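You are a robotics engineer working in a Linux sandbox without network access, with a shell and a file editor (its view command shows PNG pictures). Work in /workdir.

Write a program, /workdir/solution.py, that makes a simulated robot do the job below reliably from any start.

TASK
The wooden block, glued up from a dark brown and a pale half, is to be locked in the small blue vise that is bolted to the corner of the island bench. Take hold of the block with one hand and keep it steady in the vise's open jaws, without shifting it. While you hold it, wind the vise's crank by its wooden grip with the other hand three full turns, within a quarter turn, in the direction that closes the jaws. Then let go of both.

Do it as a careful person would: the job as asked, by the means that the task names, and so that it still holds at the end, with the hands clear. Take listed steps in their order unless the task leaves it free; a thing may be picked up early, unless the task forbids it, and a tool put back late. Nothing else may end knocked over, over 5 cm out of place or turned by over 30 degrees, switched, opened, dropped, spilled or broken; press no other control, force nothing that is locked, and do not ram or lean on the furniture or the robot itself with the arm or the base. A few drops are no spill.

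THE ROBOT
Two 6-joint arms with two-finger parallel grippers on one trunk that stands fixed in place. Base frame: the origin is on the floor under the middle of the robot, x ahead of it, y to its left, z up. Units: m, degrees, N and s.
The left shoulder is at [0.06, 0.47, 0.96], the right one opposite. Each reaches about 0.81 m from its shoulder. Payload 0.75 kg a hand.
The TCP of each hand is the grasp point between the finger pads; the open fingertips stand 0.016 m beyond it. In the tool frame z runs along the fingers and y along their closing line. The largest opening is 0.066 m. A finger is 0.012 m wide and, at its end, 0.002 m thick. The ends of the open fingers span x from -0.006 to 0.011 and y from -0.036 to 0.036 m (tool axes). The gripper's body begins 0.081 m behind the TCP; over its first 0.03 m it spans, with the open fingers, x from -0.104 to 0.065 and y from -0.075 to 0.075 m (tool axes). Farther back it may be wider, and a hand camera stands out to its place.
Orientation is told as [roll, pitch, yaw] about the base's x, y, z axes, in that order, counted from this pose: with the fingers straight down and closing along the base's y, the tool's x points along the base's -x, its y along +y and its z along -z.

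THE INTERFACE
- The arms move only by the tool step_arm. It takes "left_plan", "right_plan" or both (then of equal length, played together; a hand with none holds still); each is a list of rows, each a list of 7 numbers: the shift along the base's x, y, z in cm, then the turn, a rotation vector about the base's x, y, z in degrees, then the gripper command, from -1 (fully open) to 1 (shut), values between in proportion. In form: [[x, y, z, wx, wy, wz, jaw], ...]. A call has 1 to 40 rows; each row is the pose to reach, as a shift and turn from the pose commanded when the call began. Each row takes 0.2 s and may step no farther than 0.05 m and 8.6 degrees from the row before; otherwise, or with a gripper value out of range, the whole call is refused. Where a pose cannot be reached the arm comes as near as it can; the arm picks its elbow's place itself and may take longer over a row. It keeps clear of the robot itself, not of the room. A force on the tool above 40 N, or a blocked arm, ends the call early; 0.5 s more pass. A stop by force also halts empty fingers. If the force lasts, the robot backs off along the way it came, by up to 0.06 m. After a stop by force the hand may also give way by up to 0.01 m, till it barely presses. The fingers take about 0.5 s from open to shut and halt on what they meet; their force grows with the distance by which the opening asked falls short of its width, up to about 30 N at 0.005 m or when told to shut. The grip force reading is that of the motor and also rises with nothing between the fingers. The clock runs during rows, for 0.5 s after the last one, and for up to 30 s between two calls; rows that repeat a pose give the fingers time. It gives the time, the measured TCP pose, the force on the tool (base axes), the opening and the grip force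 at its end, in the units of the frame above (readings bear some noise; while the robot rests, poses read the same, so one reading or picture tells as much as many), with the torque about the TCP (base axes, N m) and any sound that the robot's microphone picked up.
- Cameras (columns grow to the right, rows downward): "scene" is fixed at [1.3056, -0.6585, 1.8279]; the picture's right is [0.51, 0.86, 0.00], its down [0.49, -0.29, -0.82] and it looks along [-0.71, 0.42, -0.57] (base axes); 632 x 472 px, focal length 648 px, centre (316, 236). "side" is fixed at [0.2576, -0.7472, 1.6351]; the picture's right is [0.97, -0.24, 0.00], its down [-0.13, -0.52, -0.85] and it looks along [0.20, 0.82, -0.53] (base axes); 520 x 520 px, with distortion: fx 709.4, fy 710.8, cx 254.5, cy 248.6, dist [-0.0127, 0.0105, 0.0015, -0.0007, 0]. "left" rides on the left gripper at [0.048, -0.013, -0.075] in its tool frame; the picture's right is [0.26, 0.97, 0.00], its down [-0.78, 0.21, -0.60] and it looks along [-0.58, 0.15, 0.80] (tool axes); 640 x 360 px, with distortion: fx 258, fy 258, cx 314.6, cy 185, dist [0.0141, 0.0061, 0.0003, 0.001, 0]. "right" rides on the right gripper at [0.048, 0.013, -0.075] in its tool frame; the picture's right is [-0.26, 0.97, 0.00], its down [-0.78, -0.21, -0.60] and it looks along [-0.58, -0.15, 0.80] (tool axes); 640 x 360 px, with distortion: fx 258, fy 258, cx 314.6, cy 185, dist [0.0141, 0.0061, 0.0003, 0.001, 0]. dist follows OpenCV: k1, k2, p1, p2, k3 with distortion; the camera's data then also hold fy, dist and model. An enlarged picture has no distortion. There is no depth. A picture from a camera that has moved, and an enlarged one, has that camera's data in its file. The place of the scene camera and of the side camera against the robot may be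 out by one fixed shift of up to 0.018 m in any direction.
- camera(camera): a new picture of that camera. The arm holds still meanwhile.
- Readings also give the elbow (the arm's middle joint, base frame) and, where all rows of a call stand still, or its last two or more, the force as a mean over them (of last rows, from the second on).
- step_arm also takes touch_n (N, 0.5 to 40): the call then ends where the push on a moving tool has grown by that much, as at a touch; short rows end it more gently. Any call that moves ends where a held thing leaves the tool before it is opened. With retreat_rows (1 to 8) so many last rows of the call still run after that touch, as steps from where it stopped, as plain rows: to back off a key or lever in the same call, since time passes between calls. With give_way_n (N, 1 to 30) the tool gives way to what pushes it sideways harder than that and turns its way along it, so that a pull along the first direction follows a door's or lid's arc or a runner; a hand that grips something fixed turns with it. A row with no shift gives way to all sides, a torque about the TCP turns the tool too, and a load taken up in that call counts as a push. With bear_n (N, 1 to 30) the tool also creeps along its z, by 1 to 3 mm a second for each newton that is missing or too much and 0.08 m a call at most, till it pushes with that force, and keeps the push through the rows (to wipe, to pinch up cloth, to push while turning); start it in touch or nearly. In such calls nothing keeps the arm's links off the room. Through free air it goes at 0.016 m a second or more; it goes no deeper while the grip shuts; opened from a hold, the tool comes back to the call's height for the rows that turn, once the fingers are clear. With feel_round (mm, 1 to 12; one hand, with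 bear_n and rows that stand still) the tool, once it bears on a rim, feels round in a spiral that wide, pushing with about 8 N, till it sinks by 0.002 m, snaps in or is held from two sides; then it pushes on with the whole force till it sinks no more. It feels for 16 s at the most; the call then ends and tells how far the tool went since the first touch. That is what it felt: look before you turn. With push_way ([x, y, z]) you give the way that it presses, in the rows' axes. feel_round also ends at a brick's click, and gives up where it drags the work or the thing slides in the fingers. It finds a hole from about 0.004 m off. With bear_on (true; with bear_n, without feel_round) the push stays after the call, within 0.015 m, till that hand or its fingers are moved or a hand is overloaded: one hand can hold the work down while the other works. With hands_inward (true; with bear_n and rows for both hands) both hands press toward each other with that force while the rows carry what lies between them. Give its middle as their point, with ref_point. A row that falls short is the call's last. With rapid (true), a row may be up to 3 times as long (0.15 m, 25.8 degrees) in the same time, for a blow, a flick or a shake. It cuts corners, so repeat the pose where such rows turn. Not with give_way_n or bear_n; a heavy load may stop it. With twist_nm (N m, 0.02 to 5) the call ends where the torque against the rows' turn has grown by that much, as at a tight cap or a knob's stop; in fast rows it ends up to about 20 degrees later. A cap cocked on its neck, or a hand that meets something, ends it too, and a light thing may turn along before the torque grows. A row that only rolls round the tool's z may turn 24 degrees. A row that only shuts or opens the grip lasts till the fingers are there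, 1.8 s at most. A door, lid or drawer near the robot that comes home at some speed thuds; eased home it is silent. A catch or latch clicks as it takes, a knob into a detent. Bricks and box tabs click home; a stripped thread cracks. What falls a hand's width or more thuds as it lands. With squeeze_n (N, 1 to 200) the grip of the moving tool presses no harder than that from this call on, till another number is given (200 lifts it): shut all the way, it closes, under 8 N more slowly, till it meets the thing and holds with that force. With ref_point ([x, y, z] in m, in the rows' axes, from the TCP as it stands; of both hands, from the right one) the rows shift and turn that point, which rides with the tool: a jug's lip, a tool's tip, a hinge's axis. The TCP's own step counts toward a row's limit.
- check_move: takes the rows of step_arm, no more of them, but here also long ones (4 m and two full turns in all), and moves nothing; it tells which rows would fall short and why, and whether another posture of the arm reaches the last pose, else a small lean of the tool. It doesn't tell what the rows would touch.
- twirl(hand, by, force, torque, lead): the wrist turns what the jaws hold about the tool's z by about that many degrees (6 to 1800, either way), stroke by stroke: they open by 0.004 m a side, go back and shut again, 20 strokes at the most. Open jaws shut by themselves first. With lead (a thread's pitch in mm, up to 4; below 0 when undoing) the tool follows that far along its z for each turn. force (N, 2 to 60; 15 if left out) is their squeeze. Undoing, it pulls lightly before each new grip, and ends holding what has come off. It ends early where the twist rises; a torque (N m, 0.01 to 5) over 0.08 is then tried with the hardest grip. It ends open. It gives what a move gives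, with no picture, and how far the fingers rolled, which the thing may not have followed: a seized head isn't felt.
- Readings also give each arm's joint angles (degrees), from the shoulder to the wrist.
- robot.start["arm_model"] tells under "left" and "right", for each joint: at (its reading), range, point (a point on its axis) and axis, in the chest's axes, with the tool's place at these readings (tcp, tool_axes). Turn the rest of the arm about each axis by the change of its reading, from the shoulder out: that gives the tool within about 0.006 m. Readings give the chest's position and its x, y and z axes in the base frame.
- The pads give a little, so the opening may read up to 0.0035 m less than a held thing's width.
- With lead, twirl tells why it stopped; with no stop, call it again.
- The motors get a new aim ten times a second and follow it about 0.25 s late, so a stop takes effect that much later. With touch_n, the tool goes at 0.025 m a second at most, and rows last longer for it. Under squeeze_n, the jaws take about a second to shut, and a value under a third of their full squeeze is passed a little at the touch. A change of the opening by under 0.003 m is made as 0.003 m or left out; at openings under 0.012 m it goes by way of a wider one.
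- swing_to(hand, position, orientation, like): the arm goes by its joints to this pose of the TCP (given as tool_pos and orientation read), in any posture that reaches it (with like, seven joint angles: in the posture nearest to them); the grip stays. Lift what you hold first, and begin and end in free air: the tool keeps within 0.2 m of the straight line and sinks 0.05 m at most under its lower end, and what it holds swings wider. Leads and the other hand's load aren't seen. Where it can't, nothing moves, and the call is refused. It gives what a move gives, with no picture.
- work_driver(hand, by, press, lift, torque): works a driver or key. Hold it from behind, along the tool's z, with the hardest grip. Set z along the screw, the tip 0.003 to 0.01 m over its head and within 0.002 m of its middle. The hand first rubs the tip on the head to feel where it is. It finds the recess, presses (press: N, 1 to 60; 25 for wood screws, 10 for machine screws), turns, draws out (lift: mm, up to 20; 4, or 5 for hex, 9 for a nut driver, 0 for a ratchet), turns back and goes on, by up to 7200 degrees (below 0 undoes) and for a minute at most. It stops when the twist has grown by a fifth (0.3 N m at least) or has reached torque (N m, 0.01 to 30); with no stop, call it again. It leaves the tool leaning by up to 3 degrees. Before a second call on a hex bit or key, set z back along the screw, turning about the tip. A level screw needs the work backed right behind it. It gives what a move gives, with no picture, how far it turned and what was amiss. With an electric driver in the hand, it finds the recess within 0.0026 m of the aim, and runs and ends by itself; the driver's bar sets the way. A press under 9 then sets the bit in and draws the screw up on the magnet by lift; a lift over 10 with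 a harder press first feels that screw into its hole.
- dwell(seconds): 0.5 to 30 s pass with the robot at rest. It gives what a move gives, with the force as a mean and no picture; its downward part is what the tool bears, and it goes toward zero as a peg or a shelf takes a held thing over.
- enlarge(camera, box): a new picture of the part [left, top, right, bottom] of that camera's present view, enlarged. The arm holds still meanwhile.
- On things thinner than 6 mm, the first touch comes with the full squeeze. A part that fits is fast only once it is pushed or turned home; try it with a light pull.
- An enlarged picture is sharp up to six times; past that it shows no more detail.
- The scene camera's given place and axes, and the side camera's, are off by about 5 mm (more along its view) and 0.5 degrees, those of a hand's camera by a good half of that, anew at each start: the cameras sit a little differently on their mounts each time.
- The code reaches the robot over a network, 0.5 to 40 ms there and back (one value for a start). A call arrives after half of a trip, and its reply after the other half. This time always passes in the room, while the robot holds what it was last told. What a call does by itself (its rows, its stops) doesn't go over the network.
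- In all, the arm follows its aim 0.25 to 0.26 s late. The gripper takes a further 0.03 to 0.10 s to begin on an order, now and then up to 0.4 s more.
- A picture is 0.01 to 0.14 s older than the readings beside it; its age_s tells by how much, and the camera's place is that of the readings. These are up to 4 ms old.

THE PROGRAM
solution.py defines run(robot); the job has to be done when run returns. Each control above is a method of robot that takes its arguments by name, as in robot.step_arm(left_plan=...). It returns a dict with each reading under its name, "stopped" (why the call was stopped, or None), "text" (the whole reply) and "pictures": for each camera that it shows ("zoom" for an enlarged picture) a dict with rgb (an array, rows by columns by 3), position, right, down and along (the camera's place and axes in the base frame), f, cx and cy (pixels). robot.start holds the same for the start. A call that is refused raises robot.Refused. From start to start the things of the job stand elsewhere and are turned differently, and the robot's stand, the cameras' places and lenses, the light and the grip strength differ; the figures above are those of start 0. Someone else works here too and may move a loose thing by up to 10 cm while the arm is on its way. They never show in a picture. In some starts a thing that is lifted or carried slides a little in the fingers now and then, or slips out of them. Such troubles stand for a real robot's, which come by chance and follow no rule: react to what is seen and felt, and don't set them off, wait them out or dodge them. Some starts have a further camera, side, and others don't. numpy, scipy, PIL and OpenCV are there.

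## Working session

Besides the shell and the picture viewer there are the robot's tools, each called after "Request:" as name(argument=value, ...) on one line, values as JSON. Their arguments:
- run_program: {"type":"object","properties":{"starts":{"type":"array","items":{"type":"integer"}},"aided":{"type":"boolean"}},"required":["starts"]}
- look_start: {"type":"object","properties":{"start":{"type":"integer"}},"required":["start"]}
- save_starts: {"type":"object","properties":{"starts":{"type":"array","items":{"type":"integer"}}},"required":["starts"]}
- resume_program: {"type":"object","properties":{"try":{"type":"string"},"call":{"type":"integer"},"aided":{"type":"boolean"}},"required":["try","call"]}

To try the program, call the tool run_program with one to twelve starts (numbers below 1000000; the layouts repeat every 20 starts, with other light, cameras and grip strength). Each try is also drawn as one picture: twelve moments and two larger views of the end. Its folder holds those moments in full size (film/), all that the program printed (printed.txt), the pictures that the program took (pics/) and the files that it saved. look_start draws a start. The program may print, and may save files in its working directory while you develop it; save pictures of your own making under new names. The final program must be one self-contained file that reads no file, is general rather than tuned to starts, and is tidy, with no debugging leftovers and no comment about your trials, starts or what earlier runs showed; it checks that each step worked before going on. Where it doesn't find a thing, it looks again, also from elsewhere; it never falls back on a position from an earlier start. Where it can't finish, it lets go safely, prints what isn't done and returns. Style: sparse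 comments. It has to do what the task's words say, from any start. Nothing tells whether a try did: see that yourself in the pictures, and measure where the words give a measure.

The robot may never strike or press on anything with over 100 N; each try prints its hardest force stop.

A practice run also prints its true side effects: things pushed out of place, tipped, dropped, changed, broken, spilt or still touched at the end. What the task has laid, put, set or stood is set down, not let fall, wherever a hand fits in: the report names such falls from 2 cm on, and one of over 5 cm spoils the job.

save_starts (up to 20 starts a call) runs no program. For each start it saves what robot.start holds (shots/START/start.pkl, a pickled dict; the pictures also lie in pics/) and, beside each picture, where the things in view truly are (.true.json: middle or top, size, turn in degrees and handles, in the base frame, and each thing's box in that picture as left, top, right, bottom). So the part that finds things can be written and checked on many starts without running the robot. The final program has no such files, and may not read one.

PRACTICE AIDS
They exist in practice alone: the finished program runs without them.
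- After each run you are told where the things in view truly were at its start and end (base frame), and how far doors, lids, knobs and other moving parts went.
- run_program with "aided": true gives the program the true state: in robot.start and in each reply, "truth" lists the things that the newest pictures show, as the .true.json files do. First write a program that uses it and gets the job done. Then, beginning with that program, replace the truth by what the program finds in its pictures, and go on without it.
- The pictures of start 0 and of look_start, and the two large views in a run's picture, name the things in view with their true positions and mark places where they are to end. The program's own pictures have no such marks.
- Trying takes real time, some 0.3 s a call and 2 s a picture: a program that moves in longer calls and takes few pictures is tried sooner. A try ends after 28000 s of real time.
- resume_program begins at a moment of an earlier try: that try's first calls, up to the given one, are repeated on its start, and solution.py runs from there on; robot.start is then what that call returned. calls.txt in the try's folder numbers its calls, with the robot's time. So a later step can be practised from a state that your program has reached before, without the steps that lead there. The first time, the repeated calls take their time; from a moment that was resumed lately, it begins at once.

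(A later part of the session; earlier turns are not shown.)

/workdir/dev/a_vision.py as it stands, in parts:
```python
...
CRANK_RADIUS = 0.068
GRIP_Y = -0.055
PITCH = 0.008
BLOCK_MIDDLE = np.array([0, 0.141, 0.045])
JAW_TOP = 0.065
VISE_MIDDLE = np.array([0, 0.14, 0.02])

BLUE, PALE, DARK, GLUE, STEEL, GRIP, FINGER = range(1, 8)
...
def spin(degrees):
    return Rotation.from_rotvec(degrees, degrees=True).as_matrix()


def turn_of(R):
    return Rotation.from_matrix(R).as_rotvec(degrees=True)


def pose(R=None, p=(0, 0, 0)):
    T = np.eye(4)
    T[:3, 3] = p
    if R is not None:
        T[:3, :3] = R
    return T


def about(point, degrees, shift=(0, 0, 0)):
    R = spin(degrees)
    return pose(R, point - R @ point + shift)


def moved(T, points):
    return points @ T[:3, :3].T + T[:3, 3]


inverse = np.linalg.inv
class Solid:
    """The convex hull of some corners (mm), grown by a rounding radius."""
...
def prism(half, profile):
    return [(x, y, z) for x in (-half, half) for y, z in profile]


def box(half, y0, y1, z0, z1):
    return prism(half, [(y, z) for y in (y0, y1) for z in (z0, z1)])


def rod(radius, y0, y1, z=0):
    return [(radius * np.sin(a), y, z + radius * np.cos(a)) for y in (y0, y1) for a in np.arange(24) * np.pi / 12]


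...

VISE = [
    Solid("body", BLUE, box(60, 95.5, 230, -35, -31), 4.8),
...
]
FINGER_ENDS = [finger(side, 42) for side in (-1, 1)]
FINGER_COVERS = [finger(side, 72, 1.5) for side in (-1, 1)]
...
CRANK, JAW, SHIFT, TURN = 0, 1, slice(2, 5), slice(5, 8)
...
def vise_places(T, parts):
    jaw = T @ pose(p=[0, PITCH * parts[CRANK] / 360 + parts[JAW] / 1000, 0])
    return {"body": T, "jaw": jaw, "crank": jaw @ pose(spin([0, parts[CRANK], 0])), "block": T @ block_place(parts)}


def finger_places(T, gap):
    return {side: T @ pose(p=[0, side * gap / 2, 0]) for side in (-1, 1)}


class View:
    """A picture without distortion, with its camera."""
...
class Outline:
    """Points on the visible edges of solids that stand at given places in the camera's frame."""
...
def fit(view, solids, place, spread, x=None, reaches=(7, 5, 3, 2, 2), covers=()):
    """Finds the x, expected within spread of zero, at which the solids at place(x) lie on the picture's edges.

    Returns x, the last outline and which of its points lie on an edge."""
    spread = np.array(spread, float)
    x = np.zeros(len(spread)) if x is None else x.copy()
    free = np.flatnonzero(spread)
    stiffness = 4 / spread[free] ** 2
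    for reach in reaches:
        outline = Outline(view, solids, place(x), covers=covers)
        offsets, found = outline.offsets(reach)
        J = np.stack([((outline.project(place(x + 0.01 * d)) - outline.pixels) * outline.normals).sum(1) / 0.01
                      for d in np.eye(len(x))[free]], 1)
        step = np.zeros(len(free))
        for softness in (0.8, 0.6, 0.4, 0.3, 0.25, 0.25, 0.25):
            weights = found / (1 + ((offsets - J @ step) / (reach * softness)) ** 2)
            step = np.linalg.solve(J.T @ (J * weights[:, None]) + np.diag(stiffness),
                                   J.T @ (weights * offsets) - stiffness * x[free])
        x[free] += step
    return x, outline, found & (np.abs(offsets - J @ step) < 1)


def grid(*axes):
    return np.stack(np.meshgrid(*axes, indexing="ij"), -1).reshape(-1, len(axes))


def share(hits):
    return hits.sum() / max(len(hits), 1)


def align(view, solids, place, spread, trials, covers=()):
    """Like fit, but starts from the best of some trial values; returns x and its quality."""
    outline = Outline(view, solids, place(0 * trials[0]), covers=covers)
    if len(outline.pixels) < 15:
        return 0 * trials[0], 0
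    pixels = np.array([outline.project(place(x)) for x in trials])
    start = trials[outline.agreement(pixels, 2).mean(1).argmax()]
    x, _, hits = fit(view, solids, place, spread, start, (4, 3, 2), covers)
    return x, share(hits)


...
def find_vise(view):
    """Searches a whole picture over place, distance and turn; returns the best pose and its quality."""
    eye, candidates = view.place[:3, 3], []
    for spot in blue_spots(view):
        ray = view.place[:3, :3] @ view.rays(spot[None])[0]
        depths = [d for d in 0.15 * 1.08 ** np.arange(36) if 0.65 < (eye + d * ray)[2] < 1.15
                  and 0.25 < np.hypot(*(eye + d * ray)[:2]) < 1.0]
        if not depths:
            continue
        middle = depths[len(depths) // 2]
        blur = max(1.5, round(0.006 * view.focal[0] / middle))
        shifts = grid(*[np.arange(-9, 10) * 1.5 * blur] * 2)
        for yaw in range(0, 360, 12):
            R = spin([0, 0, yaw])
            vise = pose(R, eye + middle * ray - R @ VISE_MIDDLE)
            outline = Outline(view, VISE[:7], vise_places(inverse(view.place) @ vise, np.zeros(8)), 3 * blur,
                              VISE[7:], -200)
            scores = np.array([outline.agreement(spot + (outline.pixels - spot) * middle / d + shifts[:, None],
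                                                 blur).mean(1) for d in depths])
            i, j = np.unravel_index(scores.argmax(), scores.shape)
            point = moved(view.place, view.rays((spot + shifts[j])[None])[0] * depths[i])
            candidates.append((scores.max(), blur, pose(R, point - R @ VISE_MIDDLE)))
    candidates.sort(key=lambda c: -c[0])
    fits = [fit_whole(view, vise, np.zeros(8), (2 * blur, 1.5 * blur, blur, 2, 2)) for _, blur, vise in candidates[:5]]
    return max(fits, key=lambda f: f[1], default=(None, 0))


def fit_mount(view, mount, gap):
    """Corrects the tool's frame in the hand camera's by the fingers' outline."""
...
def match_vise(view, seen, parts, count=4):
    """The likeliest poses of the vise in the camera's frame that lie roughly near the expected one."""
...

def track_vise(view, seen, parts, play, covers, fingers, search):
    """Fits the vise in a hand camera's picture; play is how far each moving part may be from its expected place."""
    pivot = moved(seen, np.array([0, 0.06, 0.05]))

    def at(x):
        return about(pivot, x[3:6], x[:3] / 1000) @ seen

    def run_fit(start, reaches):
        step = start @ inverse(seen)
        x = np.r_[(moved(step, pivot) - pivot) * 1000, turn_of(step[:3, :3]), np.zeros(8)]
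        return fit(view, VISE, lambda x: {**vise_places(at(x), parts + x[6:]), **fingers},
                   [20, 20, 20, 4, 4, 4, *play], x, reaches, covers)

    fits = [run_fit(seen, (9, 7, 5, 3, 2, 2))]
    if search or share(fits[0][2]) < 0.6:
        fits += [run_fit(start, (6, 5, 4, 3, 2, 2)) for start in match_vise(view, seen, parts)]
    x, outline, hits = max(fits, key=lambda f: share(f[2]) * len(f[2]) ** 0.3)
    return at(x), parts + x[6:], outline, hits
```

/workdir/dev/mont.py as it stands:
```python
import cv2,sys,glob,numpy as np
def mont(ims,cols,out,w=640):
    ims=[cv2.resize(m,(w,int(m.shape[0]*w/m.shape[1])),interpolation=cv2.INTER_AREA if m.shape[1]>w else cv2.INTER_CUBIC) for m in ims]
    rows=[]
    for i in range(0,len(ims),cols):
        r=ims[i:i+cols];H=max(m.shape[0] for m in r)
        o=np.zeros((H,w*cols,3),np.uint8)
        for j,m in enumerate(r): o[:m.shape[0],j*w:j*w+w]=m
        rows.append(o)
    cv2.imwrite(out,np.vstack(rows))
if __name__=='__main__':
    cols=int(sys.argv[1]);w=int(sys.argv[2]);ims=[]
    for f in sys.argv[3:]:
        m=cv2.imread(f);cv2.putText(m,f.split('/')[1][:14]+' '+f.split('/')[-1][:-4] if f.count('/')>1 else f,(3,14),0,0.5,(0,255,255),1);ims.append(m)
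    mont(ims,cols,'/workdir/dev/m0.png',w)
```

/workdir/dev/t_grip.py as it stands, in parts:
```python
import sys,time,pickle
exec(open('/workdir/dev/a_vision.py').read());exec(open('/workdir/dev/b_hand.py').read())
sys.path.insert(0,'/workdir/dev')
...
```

```bash
cd /workdir && cp dev/b_hand.py dev/b_hand_old.py && python3 - <<'E'
s=open('dev/a_vision.py').read()
old=s[s.index('VISE = ['):s.index('FINGER_ENDS =')]
new='''CASTING = [
    Solid("body", BLUE, box(60, 95.5, 230, -35, -31), 4.8),
    Solid("body", BLUE, box(25, 80, 225, -22, 10), 4.8),
    Solid("body", BLUE, prism(40.3, [(169.5, 17), (213, 17), (187.4, 60.5), (169.5, 60.5)]), 4.8),
    Solid("body", PALE, box(45, 161, 165.3, 21, 64.8), sharp=True),
    Solid("jaw", BLUE, box(17, 30.2, 65, -17.7, 23.5), 4.8),
    Solid("jaw", BLUE, prism(40.3, [(45.2, 21.7), (92.5, 21.7), (92.5, 60.5), (72, 60.5), (45.2, 29)]), 4.8),
    Solid("jaw", PALE, box(45, 96.7, 101, 21, 64.8), sharp=True),
]
CRANK_ARM = [Solid("crank", STEEL, rod(12, -25, 26)), Solid("crank", STEEL, box(5, -25, -17, 0, 74))]
CRANK_GRIP = [Solid("crank", GRIP, rod(7.5, -82.5, -27.5, 68), 2.55)]
BLOCK = [
    Solid("block", PALE, box(40, 123, 141, 15, 75), sharp=True),
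    Solid("block", DARK, box(40, 141, 159, 15, 75), sharp=True),
    Solid("block", GLUE, box(38, 139.5, 142.5, 74, 76.2), 0.5),
]
VISE = CASTING + CRANK_ARM + CRANK_GRIP + BLOCK
'''
s=s.replace(old,new)
s=s.replace('''Outline(view, VISE[:7], vise_places(inverse(view.place) @ vise, np.zeros(8)), 3 * blur,
                              VISE[7:], -200)''','''Outline(view, CASTING, vise_places(inverse(view.place) @ vise, np.zeros(8)), 3 * blur,
                              CRANK_ARM + CRANK_GRIP + BLOCK, -200)''')
old=s[s.index('def track_vise('):]
new='''def track_vise(view, seen, parts, play, fingers, search):
    """Fits the vise in a hand camera's picture; play is how far each moving part may be from its expected place."""
    pivot = moved(seen, np.array([0, 0.06, 0.05]))

    def at(x):
        return about(pivot, x[3:6], x[:3] / 1000) @ seen

    def run_fit(start, reaches):
        step = start @ inverse(seen)
        x = np.r_[(moved(step, pivot) - pivot) * 1000, turn_of(step[:3, :3]), np.zeros(8)]
        return fit(view, VISE, lambda x: {**vise_places(at(x), parts + x[6:]), **fingers},
                   [20, 20, 20, 4, 4, 4, *play], x, reaches, FINGER_COVERS)

    fits = [run_fit(seen, (9, 7, 5, 3, 2, 2))]
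    if search or share(fits[0][1]) < 0.6:
        fits += [run_fit(start, (6, 5, 4, 3, 2, 2)) for start in match_vise(view, seen, parts)]
    x, hits = max(fits, key=lambda f: share(f[1]) * len(f[1]) ** 0.3)
    return at(x), parts + x[6:], share(hits) if len(hits) > 60 else 0
'''
s=s.replace(old,new)
s=s.replace("Returns x, the last outline and which of its points lie on an edge.","Returns x and which of the outline's points lie on an edge.")
s=s.replace("return x, outline, found &","return x, found &")
s=s.replace("x, _, hits = fit(","x, hits = fit(")
s=s.replace("JAW_TOP = 0.065\n","")
open('dev/a_vision.py','w').write(s)
E
cat > dev/b_hand.py <<'E'


class Trouble(Exception):
    pass


DOWNWARD = np.diag([-1.0, 1, -1])
OPENING = 0.066
ZERO = np.zeros(3)


def frame(z, y):
    return np.c_[np.cross(y, z), y, z]


class Hand:
    """One arm with its camera. It works in the vise's frame, on the readings plus the error last seen."""

    def __init__(self, job, name):
        self.job, self.name = job, name
        self.jaw = -1.0
        self.shift_error, self.turn_error = ZERO, np.eye(3)
        self.mount, self.mount_quality = None, -1
        self.view = None

    def reading(self, what):
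        return self.job.readings[f"{self.name}_{what}"]

    def read_pose(self):
        R = Rotation.from_euler("xyz", self.reading("orientation"), degrees=True).as_matrix()
        return inverse(self.job.vise) @ pose(R @ DOWNWARD, self.reading("tool_pos"))

    def true_pose(self):
        read = self.read_pose()
        return pose(self.turn_error @ read[:3, :3], read[:3, 3] + self.shift_error)

    def position(self):
        return self.true_pose()[:3, 3]

    def miss(self, goal):
        now = self.true_pose()
        return goal[:3, 3] - now[:3, 3], turn_of(goal[:3, :3] @ now[:3, :3].T)

    def play(self, steps, **options):
        """Runs rows of shift (m) and turn (degrees); returns why the call stopped, if it did."""
        axes = self.job.vise[:3, :3]
        rows = [np.r_[axes @ shift * 100, axes @ turn, self.jaw].tolist() for shift, turn in steps]
        return self.job.call("step_arm", **{f"{self.name}_plan": rows}, **options)["stopped"]

    def move_by(self, shift, turn=ZERO):
        count = int(np.clip(np.ceil(max(np.linalg.norm(shift) / 0.02, np.linalg.norm(turn) / 5)), 1, 38))
        steps = [(np.multiply(shift, k / count), turn * k / count) for k in range(1, count + 1)]
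        stop = self.play(steps + steps[-1:] * 2)
        if stop:
            raise Trouble(f"the {self.name} hand was held up ({stop})")

    def move_to(self, goal):
        self.move_by(*self.miss(goal))

    def swing_to(self, goal, like):
        goal = self.job.vise @ goal
        angles = Rotation.from_matrix(goal[:3, :3] @ DOWNWARD).as_euler("xyz", degrees=True)
        stop = self.job.call("swing_to", hand=self.name, position=goal[:3, 3].tolist(), orientation=angles.tolist(),
                             like=like)["stopped"]
        if stop:
            raise Trouble(f"the {self.name} hand was held up ({stop})")

    def set_opening(self, opening, **options):
        self.jaw = float(np.clip(1 - 2 * opening / OPENING, -1, 1))
        self.play([(ZERO, ZERO)] * 4, **options)

    def holds(self, narrowest, widest):
        return narrowest < self.reading("finger_gap") < widest and self.reading("grasp_force") > 5

    def take_picture(self):
        self.view = View(self.job.picture(self.name))
        gap = self.reading("finger_gap")
        if gap > 0.06 and self.mount_quality < 0.75:
            mount, quality = fit_mount(self.view, inverse(self.view.place) @ self.job.vise @ self.read_pose(), gap)
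            if quality > self.mount_quality:
                self.mount, self.mount_quality = mount, quality

    def seen_vise(self):
        return self.mount @ inverse(self.true_pose())

    def seen_fingers(self):
        return finger_places(self.mount, self.reading("finger_gap"))

    def look(self, play=(0,) * 8, search=False):
        """Finds the vise in a new picture and from it the hand's true pose; tells whether it did."""
        self.take_picture()
        seen, parts, quality = track_vise(self.view, self.seen_vise(), self.job.parts, play, self.seen_fingers(), search)
        if quality < 0.4:
            return False
        true, read = inverse(seen) @ self.mount, self.read_pose()
        self.shift_error, self.turn_error = true[:3, 3] - read[:3, 3], true[:3, :3] @ read[:3, :3].T
        self.job.parts = parts
        return True

    def get_bearings(self, vantages, play=(0,) * 8):
        for goal in vantages:
            self.move_to(goal)
            if self.look(play, search=True):
                return
        raise Trouble(f"the {self.name} camera does not find the vise")
E
cat > dev/c_job.py <<'E'


WINDING = 1080
STEP = 20
HOLD_HEIGHT = 0.086
GRIP_DEPTH = -0.004


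def grip_middle(angle):
    return spin([0, angle, 0]) @ [0, GRIP_Y + PITCH * angle / 360, CRANK_RADIUS]


def friction_lead(angle):
    """How far the command has to run ahead of the hand for the joints to follow the crank."""
    return np.array([0.003, 0, 0.012]) * np.clip(2 * spin([0, angle + 10, 0])[:, 0], -1, 1)


class Job:
    def __init__(self, robot):
        self.robot = robot
        self.readings = dict(robot.start)
        self.vise, self.parts = np.eye(4), np.zeros(8)
        self.hands = [Hand(self, "left"), Hand(self, "right")]
        self.grip = None

    def call(self, control, **arguments):
        reply = getattr(self.robot, control)(**arguments)
        self.readings.update(reply)
        return reply

    def picture(self, camera):
        return self.robot.camera(camera=camera)["pictures"][camera]

    def locate_vise(self):
        pictures = self.robot.start["pictures"]
        fixed = [name for name in ("scene", "side") if name in pictures]
        vise, quality = max((find_vise(View(pictures[name])) for name in fixed), key=lambda f: f[1])
        if quality < 0.45:
            raise Trouble("the vise was not found")
        self.vise = vise
        # The hand on the crank's side winds; forward is +1 where the vise's x points away from the robot.
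        self.forward = 1 if vise[0, 0] > 0 else -1
        self.holder, self.winder = self.hands[::self.forward]

    def over_block(self, back=0.0, up=0.0):
        lean = spin([0, -32 * self.forward, 0]) @ frame([0, 0, -1], [0, self.forward, 0])
        x, y, _ = BLOCK_MIDDLE + self.parts[SHIFT] / 1000
        return pose(spin([0, 0, self.parts[TURN][2]]) @ lean, [x - self.forward * (back + 0.004), y, HOLD_HEIGHT + up])

    def find_block(self):
        """Measures the block's place between the jaws in the holding hand's last picture."""
        hand = self.holder
        seen, fingers = hand.seen_vise(), hand.seen_fingers()

        def parts_at(x):
            return np.r_[self.parts[:2], x[0], x[1], 0, 0, 0, x[2]]

        x, quality = align(hand.view, BLOCK, lambda x: {**vise_places(seen, parts_at(x)), **fingers}, [40, 20, 5],
                           grid(np.arange(-40.0, 41, 2), np.arange(-20.0, 3), [0]), CASTING + FINGER_COVERS)
        if quality > 0.35:
            self.parts = parts_at(x)
        return quality > 0.35

    def settle_on_block(self, up=0.0):
        """Closes in on the holding pose, never from below, since the soft joints rise only in jumps."""
        for _ in range(8):
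            shift, turn = self.holder.miss(self.over_block(up=up))
            if abs(shift[0]) < 0.003 and abs(shift[1]) < 0.0007 and shift[2] > -0.0007:
                break
            self.holder.move_by([*shift[:2], min(shift[2], 0)], turn)

    def take_block(self):
        hand = self.holder
        hand.move_to(self.over_block(0.13, 0.15))
        for _ in range(3):
            hand.get_bearings([self.over_block(*spot) for spot in ((0.12, 0.07), (0.15, 0.11), (0.08, 0.11))])
            if self.come_down_on_block():
                hand.set_opening(0, squeeze_n=15)
                if self.holds_block():
                    return
            hand.set_opening(OPENING)
            hand.move_by([0, 0, 0.06])
        raise Trouble("the block could not be taken in the vise")

    def come_down_on_block(self):
        hand = self.holder
        for back, up in ((0.05, 0.045), (0.005, 0.03), (0, 0.016)):
            hand.move_to(self.over_block(back, up))
            if not (hand.look() and self.find_block()):
                return False
        for up, opening in ((0.006, OPENING), (0, 0.048)):
            self.settle_on_block(up)
            if opening < OPENING:
                hand.set_opening(opening)
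            if not hand.look():
                return False
        self.settle_on_block()
        shift, _ = hand.miss(self.over_block())
        return abs(shift[1]) < 0.0015 and abs(shift[2]) < 0.002

    def holds_block(self):
        return self.holder.holds(0.031, 0.039)

    def across(self):
        """The direction across the grip, in the plane of the pads, toward the fingertips."""
        return spin([0, 20 * self.forward, 0])[:, 0] * self.forward

    def at_grip(self, offset=ZERO):
        across, along, slant = self.across(), np.array([0, 1, 0]), np.radians(35)
        turn = frame(np.sin(slant) * across + np.cos(slant) * along, np.cross(along, across))
        middle = grip_middle(self.parts[CRANK]) if self.grip is None else self.grip
        return pose(turn, middle + GRIP_DEPTH * across + np.multiply(offset, [self.forward, 1, 1]))

    def reach_grip(self):
        hand, play = self.winder, (10, 0, 0, 0, 0, 0, 0, 0)
        self.grip = None
        hand.get_bearings([self.at_grip(offset) for offset in
                           ((-0.06, -0.15, 0.02), (-0.09, -0.19, 0.06), (-0.02, -0.19, 0.06))], play)
        hand.get_bearings([self.at_grip((x, -0.1, 0.005)) for x in (-0.02, 0, -0.04)], play)
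        hand.get_bearings([self.at_grip((x, -0.055, 0)) for x in (0, -0.01, 0.01)], play)
        hand.move_to(self.at_grip())
        hand.look(play)
        self.grip = grip_middle(self.parts[CRANK])

    def find_grip(self):
        """Finds the grip near its expected place in a new picture, and from it the crank's angle."""
        hand = self.winder
        hand.take_picture()
        crank = hand.seen_vise() @ pose(p=self.grip - grip_middle(0))
        x, quality = align(hand.view, CRANK_GRIP, lambda x: {"crank": crank @ pose(p=x / 1000), **hand.seen_fingers()},
                           [10, 2, 10], grid(np.arange(-12.0, 13), [0], np.arange(-12.0, 13)), FINGER_COVERS)
        grip = self.grip + x / 1000
        if quality < 0.4 or abs(np.hypot(grip[0], grip[2]) - CRANK_RADIUS) > 0.012:
            return False
        self.parts[CRANK] += (np.degrees(np.arctan2(grip[0], grip[2])) - self.parts[CRANK] + 180) % 360 - 180
        self.grip = np.array([grip[0], grip_middle(self.parts[CRANK])[1], grip[2]])
        return True

    def centre_on_grip(self):
        for _ in range(6):
            if not self.find_grip():
                return False
            shift, turn = self.winder.miss(self.at_grip())
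            if abs(shift @ self.across()) < 0.002 and np.linalg.norm(shift) < 0.006:
                return True
            self.winder.move_by(shift, turn)
        return abs(shift @ self.across()) < 0.004

    def take_grip(self):
        hand = self.winder
        for _ in range(3):
            if hand.jaw > -1:
                hand.set_opening(OPENING)
            if self.centre_on_grip():
                hand.set_opening(0, squeeze_n=14)
                if self.holds_grip():
                    return
                hand.set_opening(OPENING)
            hand.move_by([0, -0.07, 0])
            self.reach_grip()
        raise Trouble("the crank's grip could not be taken")

    def holds_grip(self):
        return self.winder.holds(0.011, 0.023)

    def wind(self):
        """Leads the grip round in short steps. It rolls between the pads, so each step also draws it back."""
        hand, goal, across = self.winder, self.parts[CRANK] + WINDING, self.across()
        for _ in range(150):
            angle = self.parts[CRANK]
            if angle > goal - 3:
                return
            if not self.holds_block():
                raise Trouble("the block got out of the fingers")
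            miss, _ = hand.miss(self.at_grip())
            draw = np.clip(miss @ across, -0.004, 0.004) * across + [0, 0.3 * miss[1], 0]
            step, before = min(STEP, goal - angle + 2), hand.position()
            path = [grip_middle(a) + friction_lead(a) for a in np.linspace(angle, angle + step, 4)]
            stop = hand.play([(path[k] - path[0] + draw * k / 3, ZERO) for k in (1, 2, 3)])
            self.grip = self.grip + hand.position() - before
            in_hand = self.find_grip() and self.holds_grip()
            if stop or not in_hand or not -0.017 < hand.miss(self.at_grip())[0] @ across < 0.006:
                self.take_grip()
        raise Trouble("the crank does not turn")

    def work(self):
        self.locate_vise()
        self.take_block()
        self.winder.swing_to(self.at_grip((-0.08, -0.17, 0.02)),
                             like=[30 * self.forward, 35, 0, 85, -45 * self.forward, -40, -40 * self.forward])
        self.reach_grip()
        self.take_grip()
        self.wind()

    def let_go(self):
        self.winder.set_opening(OPENING)
        self.winder.move_by([-0.03 * self.forward, -0.14, 0.03])
        self.holder.set_opening(OPENING)
        self.holder.move_by([0, 0, 0.05])
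        self.holder.move_by([-0.1 * self.forward, 0, 0.06])


def run(robot):
    job = Job(robot)
    try:
        job.work()
    except (Trouble, robot.Refused) as trouble:
        print(f"Not done: {trouble}.")
    job.let_go()
E
cat > dev/dbg.py <<'E'


np.set_printoptions(precision=1,suppress=True,linewidth=170)
import pickle
_T={};_Q={}
def _truth(r):
    for x in r.get('truth') or []: _T[x['name']]=x
def tr():
    o=''
    if 'glued block' in _T: b=_T['glued block'];o+=f" |blk {b['centre']} {b['yaw']} {b['tilt']}"
    if 'vise crank' in _T: o+=f" crank {_T['vise crank']['now']}"
    return o
def _pic(self,camera):
    r=self.robot.camera(camera=camera);_truth(r);return r['pictures'][camera]
Job.picture=_pic
def _wrapq(name):
    f=globals()[name]
    def g(*a,**k):
        r=f(*a,**k);_Q[name]=r[-1];_Q[name+'x']=r[0];return r
    globals()[name]=g
for _n in('align','track_vise'):_wrapq(_n)
def _after(cls,name,fn):
    f=getattr(cls,name)
    def g(self,*a,**k):
        r=f(self,*a,**k);fn(self,r,*a);return r
    setattr(cls,name,g)
_after(Hand,'look',lambda h,r,*a:print(f"look {h.name[0]} t{h.job.readings['time_s']:.0f} q{_Q['track_vise']:.2f} m{h.mount_quality:.2f} pos {h.position()*1000} err {h.shift_error*1000} {turn_of(h.turn_error)} F{h.reading('force')} c{h.job.parts[0]:.1f}",tr()))
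_after(Job,'find_block',lambda j,r:print(f"   block q{_Q['align']:.2f} {_Q['alignx']}"))
def _fg(j,r):
    h=j.winder;m=h.miss(j.at_grip())[0]
    print(f"grip t{j.readings['time_s']:.0f} q{_Q['align']:.2f} a{j.parts[0]:7.1f} r{np.hypot(j.grip[0],j.grip[2])*1000:.1f} u{(GRIP_DEPTH-m@j.across())*1000:5.1f} y{-m[1]*1000:4.1f} F{h.reading('force')} gap {h.reading('finger_gap')} L {j.holder.reading('force')} {j.holder.reading('finger_gap')}",tr(),'' if r else 'NOTFOUND')
_after(Job,'find_grip',_fg)
_after(Hand,'set_opening',lambda h,r,o:print(f"   open {h.name[0]} {o} -> {h.reading('finger_gap')} {h.reading('grasp_force')} pos {h.position()*1000}"))
_after(Hand,'play',lambda h,r,*a:r and print('   STOP',h.name,r))
_after(Job,'settle_on_block',lambda j,r,*a:print(f"   settled t{j.readings['time_s']:.0f} {j.holder.position()*1000}"))
E
cat > dev/mk.sh <<'E'
#!/bin/sh
cd /workdir && cat dev/a_vision.py dev/b_hand.py dev/c_job.py "$@" > solution.py && python3 -c "import solution"
E
chmod +x dev/mk.sh; dev/mk.sh dev/dbg.py
```

```text
(no output)
```

Request:
run_program(starts=[8,0], aided=true)

```text
start 8: the program ran to its end; ended at 139 s after 126 calls; force stops 2, the hardest at 40 N; side effects: none; picture: runs/010_start8/film.png
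truly, at the start (base frame, m): glued block middle [0.54, 0.141, 0.935], turned 0.0 degrees; vise crank middle [0.54, -0.025, 0.922], turned to 0.0 degrees (shut 0.0, open 1800.0); vise jaw middle [0.54, 0.066, 0.917], slid to 0.0 (shut -0.001, open 0.041); pouring medium pump middle [0.515, 0.38, 1.025], slid to -0.0 (shut 0.0, open 0.013); pouring medium jar middle [0.5, 0.38, 0.921], turned 90.0 degrees
truly, at the end (base frame, m): glued block middle [0.539, 0.139, 0.935], turned 0.0 degrees; vise crank middle [0.569, -0.014, 0.877], turned to 474.2 degrees (shut 0.0, open 1800.0); vise jaw middle [0.54, 0.077, 0.917], slid to 0.0105 (shut -0.001, open 0.041); pouring medium pump middle [0.515, 0.38, 1.025], slid to -0.0 (shut 0.0, open 0.013); pouring medium jar middle [0.5, 0.38, 0.921], turned 90.0 degrees; badge press lever middle [0.802, 0.246, 1.143], turned to -0.0 degrees (shut 0.0, open 80.0); badge press ram middle [0.84, 0.21, 0.946], slid to -0.0 (shut -0.001, open 0.036)
truly, parts that move: vise crank turns from 0 (shut) to 1800 (open) degrees: 0 at the start, 0 to 474.2 on the way, 474.2 at the end; vise jaw slides from -1 (shut) to 41 (open) mm: 0 at the start, 0 to 10.5 on the way, 10.5 at the end; pouring medium pump slides from 0 (shut) to 13 (open) mm: -0 at the start, -0 to -0 on the way, -0 at the end; badge press lever turns from 0 (shut) to 80 (open) degrees: -0 at the start, -0 to -0 on the way, -0 at the end; badge press ram slides from -1 (shut) to 36 (open) mm: -0 at the start, -0 to -0 on the way, -0 at the end; badge press die tray slides from 0 (shut) to 85 (open) mm: 0 at the start, 0 to 0 on the way, 0 at the end
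39, 0.935] 0.0 0 crank 401.2
look r t103 q0.74 m0.79 pos [   9.1 -151.6   68.6] err [ -5.  -12.8   1.2] [ 1.1 -0.5 -2.3] F[-14.5, -7.7, 3.0] c400.6  |blk [0.539, 0.139, 0.935] 0.0 0 crank 401.2
look r t105 q0.62 m0.79 pos [  43.7 -103.4   48.7] err [ -2.9 -14.1  -1.4] [ 1.7 -0.1 -1.7] F[-15.4, -9.2, 3.1] c402.5  |blk [0.539, 0.139, 0.935] 0.0 0 crank 401.2
look r t107 q0.51 m0.79 pos [ 42.8 -43.8  51.2] err [ -3.8 -11.5  -0.8] [ 1.4 -0.2 -1.6] F[-14.8, -12.5, 3.7] c401.7  |blk [0.539, 0.139, 0.935] 0.0 0 crank 401.2
grip t107 q0.64 a  401.7 r67.8 u -2.4 y 2.3 F[-14.8, -12.5, 3.7] gap 0.0661 L [-0.2, -0.2, 0.3] 0.0357  |blk [0.539, 0.139, 0.935] 0.0 0 crank 401.2 
   open r 0 -> 0.0197 13.1 pos [ 43.8 -42.9  51.2]
grip t113 q0.66 a  412.2 r68.3 u  0.2 y 3.5 F[-13.6, -8.9, 8.5] gap 0.0197 L [-0.4, -0.6, -0.2] 0.0357  |blk [0.539, 0.139, 0.935] 0.0 0 crank 411.8 
grip t114 q0.67 a  421.0 r67.9 u  1.8 y 3.8 F[-6.0, -3.0, 9.8] gap 0.0188 L [0.0, -0.6, 0.8] 0.0357  |blk [0.539, 0.139, 0.935] 0.0 0 crank 420.8 
grip t116 q0.69 a  429.6 r67.7 u  2.7 y 3.5 F[3.8, 4.7, 12.0] gap 0.0183 L [0.3, 0.4, 0.3] 0.0357  |blk [0.54, 0.139, 0.935] 0.0 0 crank 429.3 
grip t118 q0.39 a  429.6 r67.5 u  2.7 y 3.5 F[19.1, 13.8, 5.0] gap 0.0183 L [-0.2, 0.0, 0.3] 0.0357  |blk [0.54, 0.139, 0.935] 0.0 0 crank 458.5 NOTFOUND
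   open r 0.066 -> 0.0661 0.0 pos [ 61.1 -45.8 -26.1]
grip t119 q0.32 a  429.6 r67.5 u  0.2 y 5.1 F[6.7, 2.6, 3.6] gap 0.0661 L [0.5, -0.4, 0.3] 0.0357  |blk [0.539, 0.139, 0.935] 0.0 0 crank 458.5 NOTFOUND
look r t123 q0.50 m0.79 pos [   4.8 -197.    53.2] err [ -2.2 -14.3  -1. ] [ 1.5 -0.8 -1.8] F[14.7, 5.1, -7.1] c434.8  |blk [0.539, 0.139, 0.935] 0.0 0 crank 472.9
look r t126 q0.49 m0.79 pos [  32.8 -143.3   38.7] err [-7.  -9.1  1.5] [ 1.1 -0.5 -2.7] F[-15.0, -7.5, 4.5] c435.2  |blk [0.539, 0.139, 0.935] 0.0 0 crank 472.9
look r t128 q0.43 m0.79 pos [  66.1 -102.5   16.8] err [ -4.4 -11.3   1.5] [ 1.1 -0.9 -1.8] F[-17.2, -8.5, 4.6] c434.7  |blk [0.539, 0.139, 0.935] 0.0 0 crank 473.0
   STOP right stopped in row 4 (right hand): the force on the tool passed its limit at 40 N (the readings are from after the stop); the commanded pose is now the measured one
Not done: the right hand was held up (stopped in row 4 (right hand): the force on the tool passed its limit at 40 N (the readings are from after the stop); the commanded pose is now the measured one).
   open r 0.066 -> 0.0661 0.1 pos [ 73.3 -89.1  15.1]
   open l 0.066 -> 0.0655 0.1 pos [ -6.1 139.2  85.3]

start 0: the program ran to its end; ended at 70 s after 52 calls; force stops 0; side effects: none; picture: runs/010_start0/film.png
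truly, at the start (base frame, m): glued block middle [0.59, 0.141, 0.935], turned 0.0 degrees; vise crank middle [0.59, -0.025, 0.922], turned to 0.0 degrees (shut 0.0, open 1800.0); pouring medium pump middle [0.565, 0.38, 1.025], slid to -0.0 (shut 0.0, open 0.013); pouring medium jar middle [0.55, 0.38, 0.921], turned 90.0 degrees; resin lamp plug middle [0.542, 0.64, 0.935], turned 90.0 degrees; resin lamp cord middle [0.599, 0.614, 0.863]
truly, at the end (base frame, m): glued block middle [0.59, 0.141, 0.935], turned 0.0 degrees; vise crank middle [0.59, -0.025, 0.922], turned to 0.0 degrees (shut 0.0, open 1800.0); vise jaw middle [0.59, 0.066, 0.917], slid to 0.0 (shut -0.001, open 0.041); pouring medium pump middle [0.565, 0.38, 1.025], slid to -0.0 (shut 0.0, open 0.013); pouring medium jar middle [0.55, 0.38, 0.921], turned 90.0 degrees; badge press lever middle [0.852, 0.246, 1.143], turned to -0.0 degrees (shut 0.0, open 80.0); badge press ram middle [0.89, 0.21, 0.946], slid to -0.0 (shut -0.001, open 0.036)
truly, parts that move: vise crank turns from 0 (shut) to 1800 (open) degrees: 0 at the start, 0 to 0 on the way, 0 at the end; pouring medium pump slides from 0 (shut) to 13 (open) mm: -0 at the start, -0 to -0 on the way, -0 at the end; vise jaw slides from -1 (shut) to 41 (open) mm: 0 at the start, 0 to 0 on the way, 0 at the end; badge press lever turns from 0 (shut) to 80 (open) degrees: -0 at the start, -0 to -0 on the way, -0 at the end; badge press ram slides from -1 (shut) to 36 (open) mm: -0 at the start, -0 to -0 on the way, -0 at the end; badge press die tray slides from 0 (shut) to 85 (open) mm: 0 at the start, 0 to 0 on the way, 0 at the end
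|blk [0.59, 0.141, 0.935] 0.0 0 crank 0.0
look l t30 q0.75 m0.84 pos [-58.9 141.9 144.6] err [ 8.3  9.3 -4.9] [-0.3 -1.6 -0.4] F[-11.9, 8.8, -2.9] c0.0  |blk [0.59, 0.141, 0.935] 0.0 0 crank 0.0
   block q0.76 [-0.1  0.2  0.4]
look l t31 q0.63 m0.84 pos [ -8.3 141.  113.8] err [ 8.4  9.9 -5.2] [-0.4 -1.6 -0.1] F[-21.4, 14.9, -7.4] c0.0  |blk [0.59, 0.141, 0.935] 0.0 0 crank 0.0
   block q0.60 [-0.1  0.2  0.4]
look l t33 q0.62 m0.84 pos [ -3.7 140.4 107.8] err [ 8.5  9.8 -5.1] [-0.4 -1.6 -0.2] F[2.6, -3.2, 6.7] c0.0  |blk [0.59, 0.141, 0.935] 0.0 0 crank 0.0
   block q0.51 [-0.1  0.4  0.7]
   settled t35 [ -3.8 140.9  92.5]
look l t35 q0.55 m0.84 pos [ -3.7 141.2  92.3] err [ 8.5 10.1 -5.3] [-0.7 -1.6  0.4] F[3.8, -3.8, 6.3] c0.0  |blk [0.59, 0.141, 0.935] 0.0 0 crank 0.0
   settled t36 [ -4.6 142.1  82.9]
   open l 0.048 -> 0.0479 0.0 pos [ -4.4 142.1  82.5]
look l t38 q0.54 m0.84 pos [ -4.6 141.9  82.8] err [ 8.2  9.9 -5.1] [-0.3 -1.7 -0. ] F[6.5, -5.8, 6.9] c0.0  |blk [0.59, 0.141, 0.935] 0.0 0 crank 0.0
   settled t38 [ -4.6 141.9  82.8]
   open l 0.066 -> 0.066 0.0 pos [ -5.1 142.   82.9]
look l t45 q0.72 m0.84 pos [-120.1  139.   144. ] err [ 7.9  9.1 -5. ] [-0.3 -1.5 -0.4] F[15.2, -15.6, 5.2] c0.0  |blk [0.59, 0.141, 0.935] 0.0 0 crank 0.0
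look l t47 q0.75 m0.84 pos [-57.9 143.  144.5] err [ 8.7  9.6 -5.2] [-0.3 -1.7 -0.3] F[-11.7, 9.3, -3.1] c0.0  |blk [0.59, 0.141, 0.935] 0.0 0 crank 0.0
   block q0.71 [-0.1  0.4  0.7]
look l t49 q0.61 m0.84 pos [ -9.5 141.  114.4] err [ 8.5  9.8 -5.2] [-0.4 -1.7 -0.1] F[-21.9, 16.0, -6.6] c0.0  |blk [0.59, 0.141, 0.935] 0.0 0 crank 0.0
   block q0.59 [-0.2  0.3  0.4]
look l t50 q0.59 m0.84 pos [ -4.6 140.1 102.7] err [ 8.6  9.8 -5.3] [-0.3 -1.7 -0.2] F[-18.0, 13.0, -5.2] c0.0  |blk [0.59, 0.141, 0.935] 0.0 0 crank 0.0
   block q0.52 [-0.2  0.3  0.3]
   settled t54 [ -3.6 141.6  88.6]
look l t54 q0.64 m0.84 pos [ -3.8 141.6  88.8] err [ 8.3  9.8 -5.1] [-0.  -1.6 -0. ] F[8.2, -6.7, 6.0] c0.0  |blk [0.59, 0.141, 0.935] 0.0 0 crank 0.0
   settled t56 [ -4.2 141.   84. ]
   open l 0.048 -> 0.0479 0.1 pos [ -4.3 141.9  82.7]
look l t57 q0.59 m0.84 pos [ -4.4 141.5  82.9] err [ 8.3  9.4 -4.9] [ 0.  -1.6 -0. ] F[12.4, -10.5, 7.2] c0.0  |blk [0.59, 0.141, 0.935] 0.0 0 crank 0.0
   settled t57 [ -4.4 141.5  82.9]
   open l 0.066 -> 0.066 0.1 pos [ -3.9 141.5  82.8]
Not done: the block could not be taken in the vise.
   open r 0.066 -> 0.066 0.0 pos [-297.  -484.9  277. ]
   open l 0.066 -> 0.066 0.0 pos [ -5.2 141.9 147.4]
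```

```bash
cd /workdir; cut -c1-200 runs/010_start8/printed.txt | sed 's/|blk//; s/ L \[[^]]*\]//' | head -62
```

```text
look l t8 q0.77 m0.84 pos [-135.1  140.3  153.9] err [-9.9 -3.6 -4.9] [ 0.5 -0.5  0.1] F[9.1, -14.5, 6.4] c0.0   [0.54, 0.141, 0.935] 0.0 0 crank 0.0
look l t11 q0.70 m0.84 pos [-57.9 145.3 136.7] err [-9.8 -3.4 -6.3] [ 0.6 -0.6  0.2] F[-14.0, 11.9, -4.6] c0.0   [0.54, 0.141, 0.935] 0.0 0 crank 0.0
   block q0.81 [-0.   0.2  0.4]
look l t13 q0.69 m0.84 pos [ -9.5 141.1 115.6] err [-10.2  -2.8  -5.8] [ 0.3 -0.3  0.4] F[-17.1, 14.9, -5.9] c0.0   [0.54, 0.141, 0.935] 0.0 0 crank 0.0
   block q0.63 [-0.   0.2  0.4]
look l t14 q0.63 m0.84 pos [ -3.9 142.6 101.8] err [-10.4  -2.8  -5.9] [ 0.3 -0.5  0.2] F[-13.2, 11.9, -2.2] c0.0   [0.54, 0.141, 0.935] 0.0 0 crank 0.0
   block q0.55 [-0.1  0.2  0.2]
   settled t18 [ -4.7 141.9  88.9]
look l t18 q0.56 m0.84 pos [ -4.3 142.1  88.7] err [-10.1  -2.6  -6.2] [ 0.3 -0.6  0.3] F[-10.5, 10.6, -2.9] c0.0   [0.54, 0.141, 0.935] 0.0 0 crank 0.0
   settled t21 [ -4.6 140.7  83.2]
   open l 0.048 -> 0.0481 0.4 pos [ -4.7 140.8  82.4]
look l t22 q0.57 m0.84 pos [ -5.2 140.6  82.7] err [-10.6  -2.7  -5.8] [ 0.5 -0.5  0.2] F[10.1, -12.1, 9.4] c0.0   [0.54, 0.141, 0.935] 0.0 0 crank 0.0
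   settled t22 [ -5.2 140.6  82.7]
   open l 0.066 -> 0.0661 0.0 pos [ -5.4 140.4  82.8]
look l t30 q0.72 m0.84 pos [-119.5  137.5  159.2] err [-9.8 -3.6 -5. ] [ 0.5 -0.4  0.1] F[13.3, -14.9, 3.6] c0.0   [0.54, 0.141, 0.935] 0.0 0 crank 0.0
look l t32 q0.75 m0.84 pos [-61.2 146.7 139.7] err [-10.   -3.1  -6.2] [ 0.5 -0.7  0.1] F[-13.5, 12.0, -4.7] c0.0   [0.54, 0.141, 0.935] 0.0 0 crank 0.0
   block q0.68 [-0.2  0.3  0.7]
look l t34 q0.66 m0.84 pos [ -8.  140.4 117.2] err [-10.6  -2.7  -5.8] [ 0.2 -0.5  0.4] F[-18.4, 15.5, -7.2] c0.0   [0.54, 0.141, 0.935] 0.0 0 crank 0.0
   block q0.67 [-0.2  0.2  0.4]
look l t35 q0.60 m0.84 pos [ -2.5 140.9 106.7] err [-10.3  -2.6  -6.1] [ 0.3 -0.6  0.2] F[1.9, -1.0, 5.0] c0.0   [0.54, 0.141, 0.935] 0.0 0 crank 0.0
   block q0.57 [-0.2  0.3  0.5]
   settled t40 [ -4.3 141.   86.9]
look l t40 q0.57 m0.84 pos [ -4.5 140.9  87. ] err [-10.5  -2.7  -6. ] [ 0.4 -0.5  0.3] F[7.6, -6.7, 5.5] c0.0   [0.54, 0.141, 0.935] 0.0 0 crank 0.0
   settled t42 [ -4.8 140.7  86.4]
   open l 0.048 -> 0.0481 0.1 pos [ -4.7 140.7  86.2]
look l t43 q0.55 m0.84 pos [ -4.7 140.7  86.1] err [-10.6  -2.7  -6. ] [ 0.6 -0.5  0.4] F[2.1, -1.6, 3.7] c0.0   [0.54, 0.141, 0.935] 0.0 0 crank 0.0
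   settled t43 [ -4.7 140.7  86.1]
   open l 0 -> 0.0357 13.1 pos [ -5.4 140.3  85.3]
look r t52 q0.60 m0.79 pos [ -71.6 -220.    92.7] err [ -3.4 -11.1   0.7] [ 1.2 -0.3 -2.3] F[-11.7, -5.7, 2.4] c1.0   [0.54, 0.14, 0.935] 0.0 0 crank 0.0
look r t54 q0.66 m0.79 pos [ -21.3 -156.    71.7] err [ -3.9 -12.5   0.3] [ 1.2 -0.6 -2. ] F[-12.9, -6.8, 2.6] c-0.2   [0.54, 0.14, 0.935] 0.0 0 crank 0.0
look r t56 q0.54 m0.79 pos [  -4.4 -108.8   69.6] err [ -4.4 -11.   -0. ] [ 1.2 -0.3 -2.1] F[-12.6, -8.8, 3.1] c-0.6   [0.54, 0.14, 0.935] 0.0 0 crank 0.0
look r t58 q0.57 m0.79 pos [ -3.4 -55.4  67.5] err [ -3.7 -10.9  -0.3] [ 1.1  0.  -1.8] F[-13.1, -10.7, 3.4] c-0.2   [0.54, 0.14, 0.935] 0.0 0 crank 0.0
grip t58 q0.74 a   -0.2 r67.9 u -2.8 y-0.4 F[-13.1, -10.7, 3.4] gap 0.0661 0.0357   [0.54, 0.14, 0.935] 0.0 0 crank 0.0 
   open r 0 -> 0.0197 12.7 pos [ -1.9 -54.5  68.5]
grip t64 q0.60 a   14.5 r68.2 u  0.5 y 0.9 F[-15.4, -11.2, 8.5] gap 0.0194 0.0357   [0.54, 0.14, 0.935] 0.0 0 crank 14.4 
grip t66 q0.74 a   29.4 r68.1 u  3.3 y 1.1 F[-11.2, -9.3, 8.3] gap 0.018 0.0357   [0.54, 0.14, 0.935] 0.0 0 crank 29.2 
grip t67 q0.79 a   42.8 r68.2 u  5.6 y 1.1 F[-11.2, -7.1, 9.6] gap 0.0174 0.0357   [0.54, 0.14, 0.935] 0.0 0 crank 42.8 
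grip t69 q0.73 a   55.6 r68.1 u  7.8 y 1.3 F[-6.0, -2.6, 11.1] gap 0.0165 0.0357   [0.54, 0.14, 0.935] 0.0 0 crank 55.6 
grip t70 q0.64 a   66.5 r67.8 u  8.7 y 0.9 F[4.0, 4.4, 13.1] gap 0.0165 0.0357   [0.54, 0.14, 0.935] 0.0 0 crank 66.6 
grip t72 q0.48 a  103.4 r68.6 u  3.5 y-3.4 F[8.5, 5.3, 3.8] gap 0.0177 0.0357   [0.54, 0.139, 0.935] 0.0 0 crank 102.0 
grip t73 q0.78 a  123.8 r67.1 u  3.5 y-4.4 F[16.0, 7.8, 2.9] gap 0.018 0.0357   [0.54, 0.139, 0.935] 0.0 0 crank 123.6 
grip t74 q0.71 a  149.9 r67.2 u  4.5 y-4.8 F[10.7, 3.9, 1.0] gap 0.0177 0.0357   [0.54, 0.139, 0.935] 0.0 0 crank 149.3 
grip t76 q0.64 a  177.5 r67.2 u  8.2 y-4.9 F[19.0, 10.2, -2.6] gap 0.0162 0.0357   [0.54, 0.139, 0.935] 0.0 0 crank 176.1 
grip t77 q0.75 a  202.2 r67.9 u  7.5 y-5.1 F[18.0, 7.8, -5.6] gap 0.0165 0.0357   [0.54, 0.139, 0.935] 0.0 0 crank 200.6 
grip t78 q0.66 a  222.0 r68.6 u  7.3 y-5.1 F[19.0, 7.7, -5.9] gap 0.0165 0.0357   [0.54, 0.139, 0.935] 0.0 0 crank 220.3 
grip t80 q0.71 a  240.5 r69.3 u  6.2 y-5.1 F[17.0, 5.1, -10.5] gap 0.0168 0.0357   [0.54, 0.139, 0.935] 0.0 0 crank 239.1 
grip t81 q0.77 a  255.5 r69.6 u  5.6 y-4.9 F[19.7, 6.1, -13.7] gap 0.0171 0.0357   [0.54, 0.139, 0.935] 0.0 0 crank 254.4 
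grip t83 q0.81 a  273.7 r69.7 u  4.6 y-4.1 F[11.8, 1.9, -13.1] gap 0.0174 0.0357   [0.54, 0.139, 0.935] 0.0 0 crank 273.0 
grip t84 q0.82 a  285.0 r69.2 u  2.9 y-4.4 F[3.5, -5.2, -14.3] gap 0.018 0.0357   [0.54, 0.139, 0.935] 0.0 0 crank 284.5 
grip t85 q0.71 a  296.6 r69.2 u  3.4 y-3.4 F[3.4, -8.0, -18.4] gap 0.0177 0.0357   [0.54, 0.139, 0.935] 0.0 0 crank 296.2 
grip t86 q0.78 a  311.6 r69.0 u  3.1 y-1.1 F[1.8, -10.1, -19.7] gap 0.018 0.0357   [0.54, 0.139, 0.935] 0.0 0 crank 311.1 
grip t88 q0.79 a  329.0 r69.1 u  1.9 y-0.2 F[-4.7, -14.5, -15.3] gap 0.0188 0.0357   [0.54, 0.139, 0.935] 0.0 0 crank 328.7 
grip t90 q0.62 a  346.9 r68.9 u -2.6 y-0.3 F[-17.9, -19.8, -7.0] gap 0.02 0.0357   [0.54, 0.139, 0.935] 0.0 0 crank 346.4 
grip t91 q0.74 a  368.1 r68.8 u -6.4 y 0.5 F[-24.6, -24.6, -6.5] gap 0.0203 0.0357   [0.54, 0.139, 0.935] 0.0 0 crank 367.7 
grip t92 q0.54 a  388.0 r69.0 u -7.8 y 4.7 F[-29.3, -25.5, -5.1] gap 0.0203 0.0357   [0.539, 0.139, 0.935] 0.0 0 crank 387.0 
   STOP right stopped in row 3 (right hand): the force on the tool passed its limit at 40 N (the readings are from after the stop); the commanded pose is now the measured one
grip t94 q0.38 a  388.0 r69.6 u -7.8 y 4.7 F[19.5, 12.5, -3.3] gap 0.02 0.0357   [0.539, 0.139, 0.935] 0.0 0 crank 401.2 NOTFOUND
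   open r 0.066 -> 0.0661 0.1 pos [ 40.2 -37.3  53.8]
grip t96 q0.37 a  388.0 r69.6 u -8.0 y 4.8 F[-4.0, -2.1, -1.1] gap 0.0661 0.0357   [0.539, 0.139, 0.935] 0.0 0 crank 401.1 NOTFOUND
look r t100 q0.46 m0.79 pos [ -35.7 -196.3   99.6] err [ -7.8 -10.    9.5] [-0.3 -0.5 -2.8] F[14.3, 6.4, -4.4] c388.3   [0.539, 0.139, 0.935] 0.0 0 crank 401.2
look r t103 q0.74 m0.79 pos [   9.1 -151.6   68.6] err [ -5.  -12.8   1.2] [ 1.1 -0.5 -2.3] F[-14.5, -7.7, 3.0] c400.6   [0.539, 0.139, 0.935] 0.0 0 crank 401.2
look r t105 q0.62 m0.79 pos [  43.7 -103.4   48.7] err [ -2.9 -14.1  -1.4] [ 1.7 -0.1 -1.7] F[-15.4, -9.2, 3.1] c402.5   [0.539, 0.139, 0.935] 0.0 0 crank 401.2
```

```bash
cd /workdir && ls runs/010_start8/pics/*_right.png | awk '{print NR": "$0}' | sed -n '24,42p' | tr '\n' ' '; f=($(ls runs/010_start8/pics/*_right.png)); python3 dev/mont.py 3 480 ${f[11]} ${f[26]} ${f[27]} ${f[28]} ${f[37]} ${f[38]}
```

```text
24: runs/010_start8/pics/096_right.png 25: runs/010_start8/pics/098_right.png 26: runs/010_start8/pics/101_right.png 27: runs/010_start8/pics/103_right.png 28: runs/010_start8/pics/105_right.png 29: runs/010_start8/pics/108_right.png 30: runs/010_start8/pics/111_right.png 31: runs/010_start8/pics/114_right.png 32: runs/010_start8/pics/116_right.png 33: runs/010_start8/pics/118_right.png 34: runs/010_start8/pics/119_right.png 35: runs/010_start8/pics/123_right.png 36: runs/010_start8/pics/125_right.png 37: runs/010_start8/pics/127_right.png 38: runs/010_start8/pics/130_right.png 39: runs/010_start8/pics/132_right.png 40: runs/010_start8/pics/135_right.png 41: runs/010_start8/pics/138_right.png 42: runs/010_start8/pics/140_right.png 
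```

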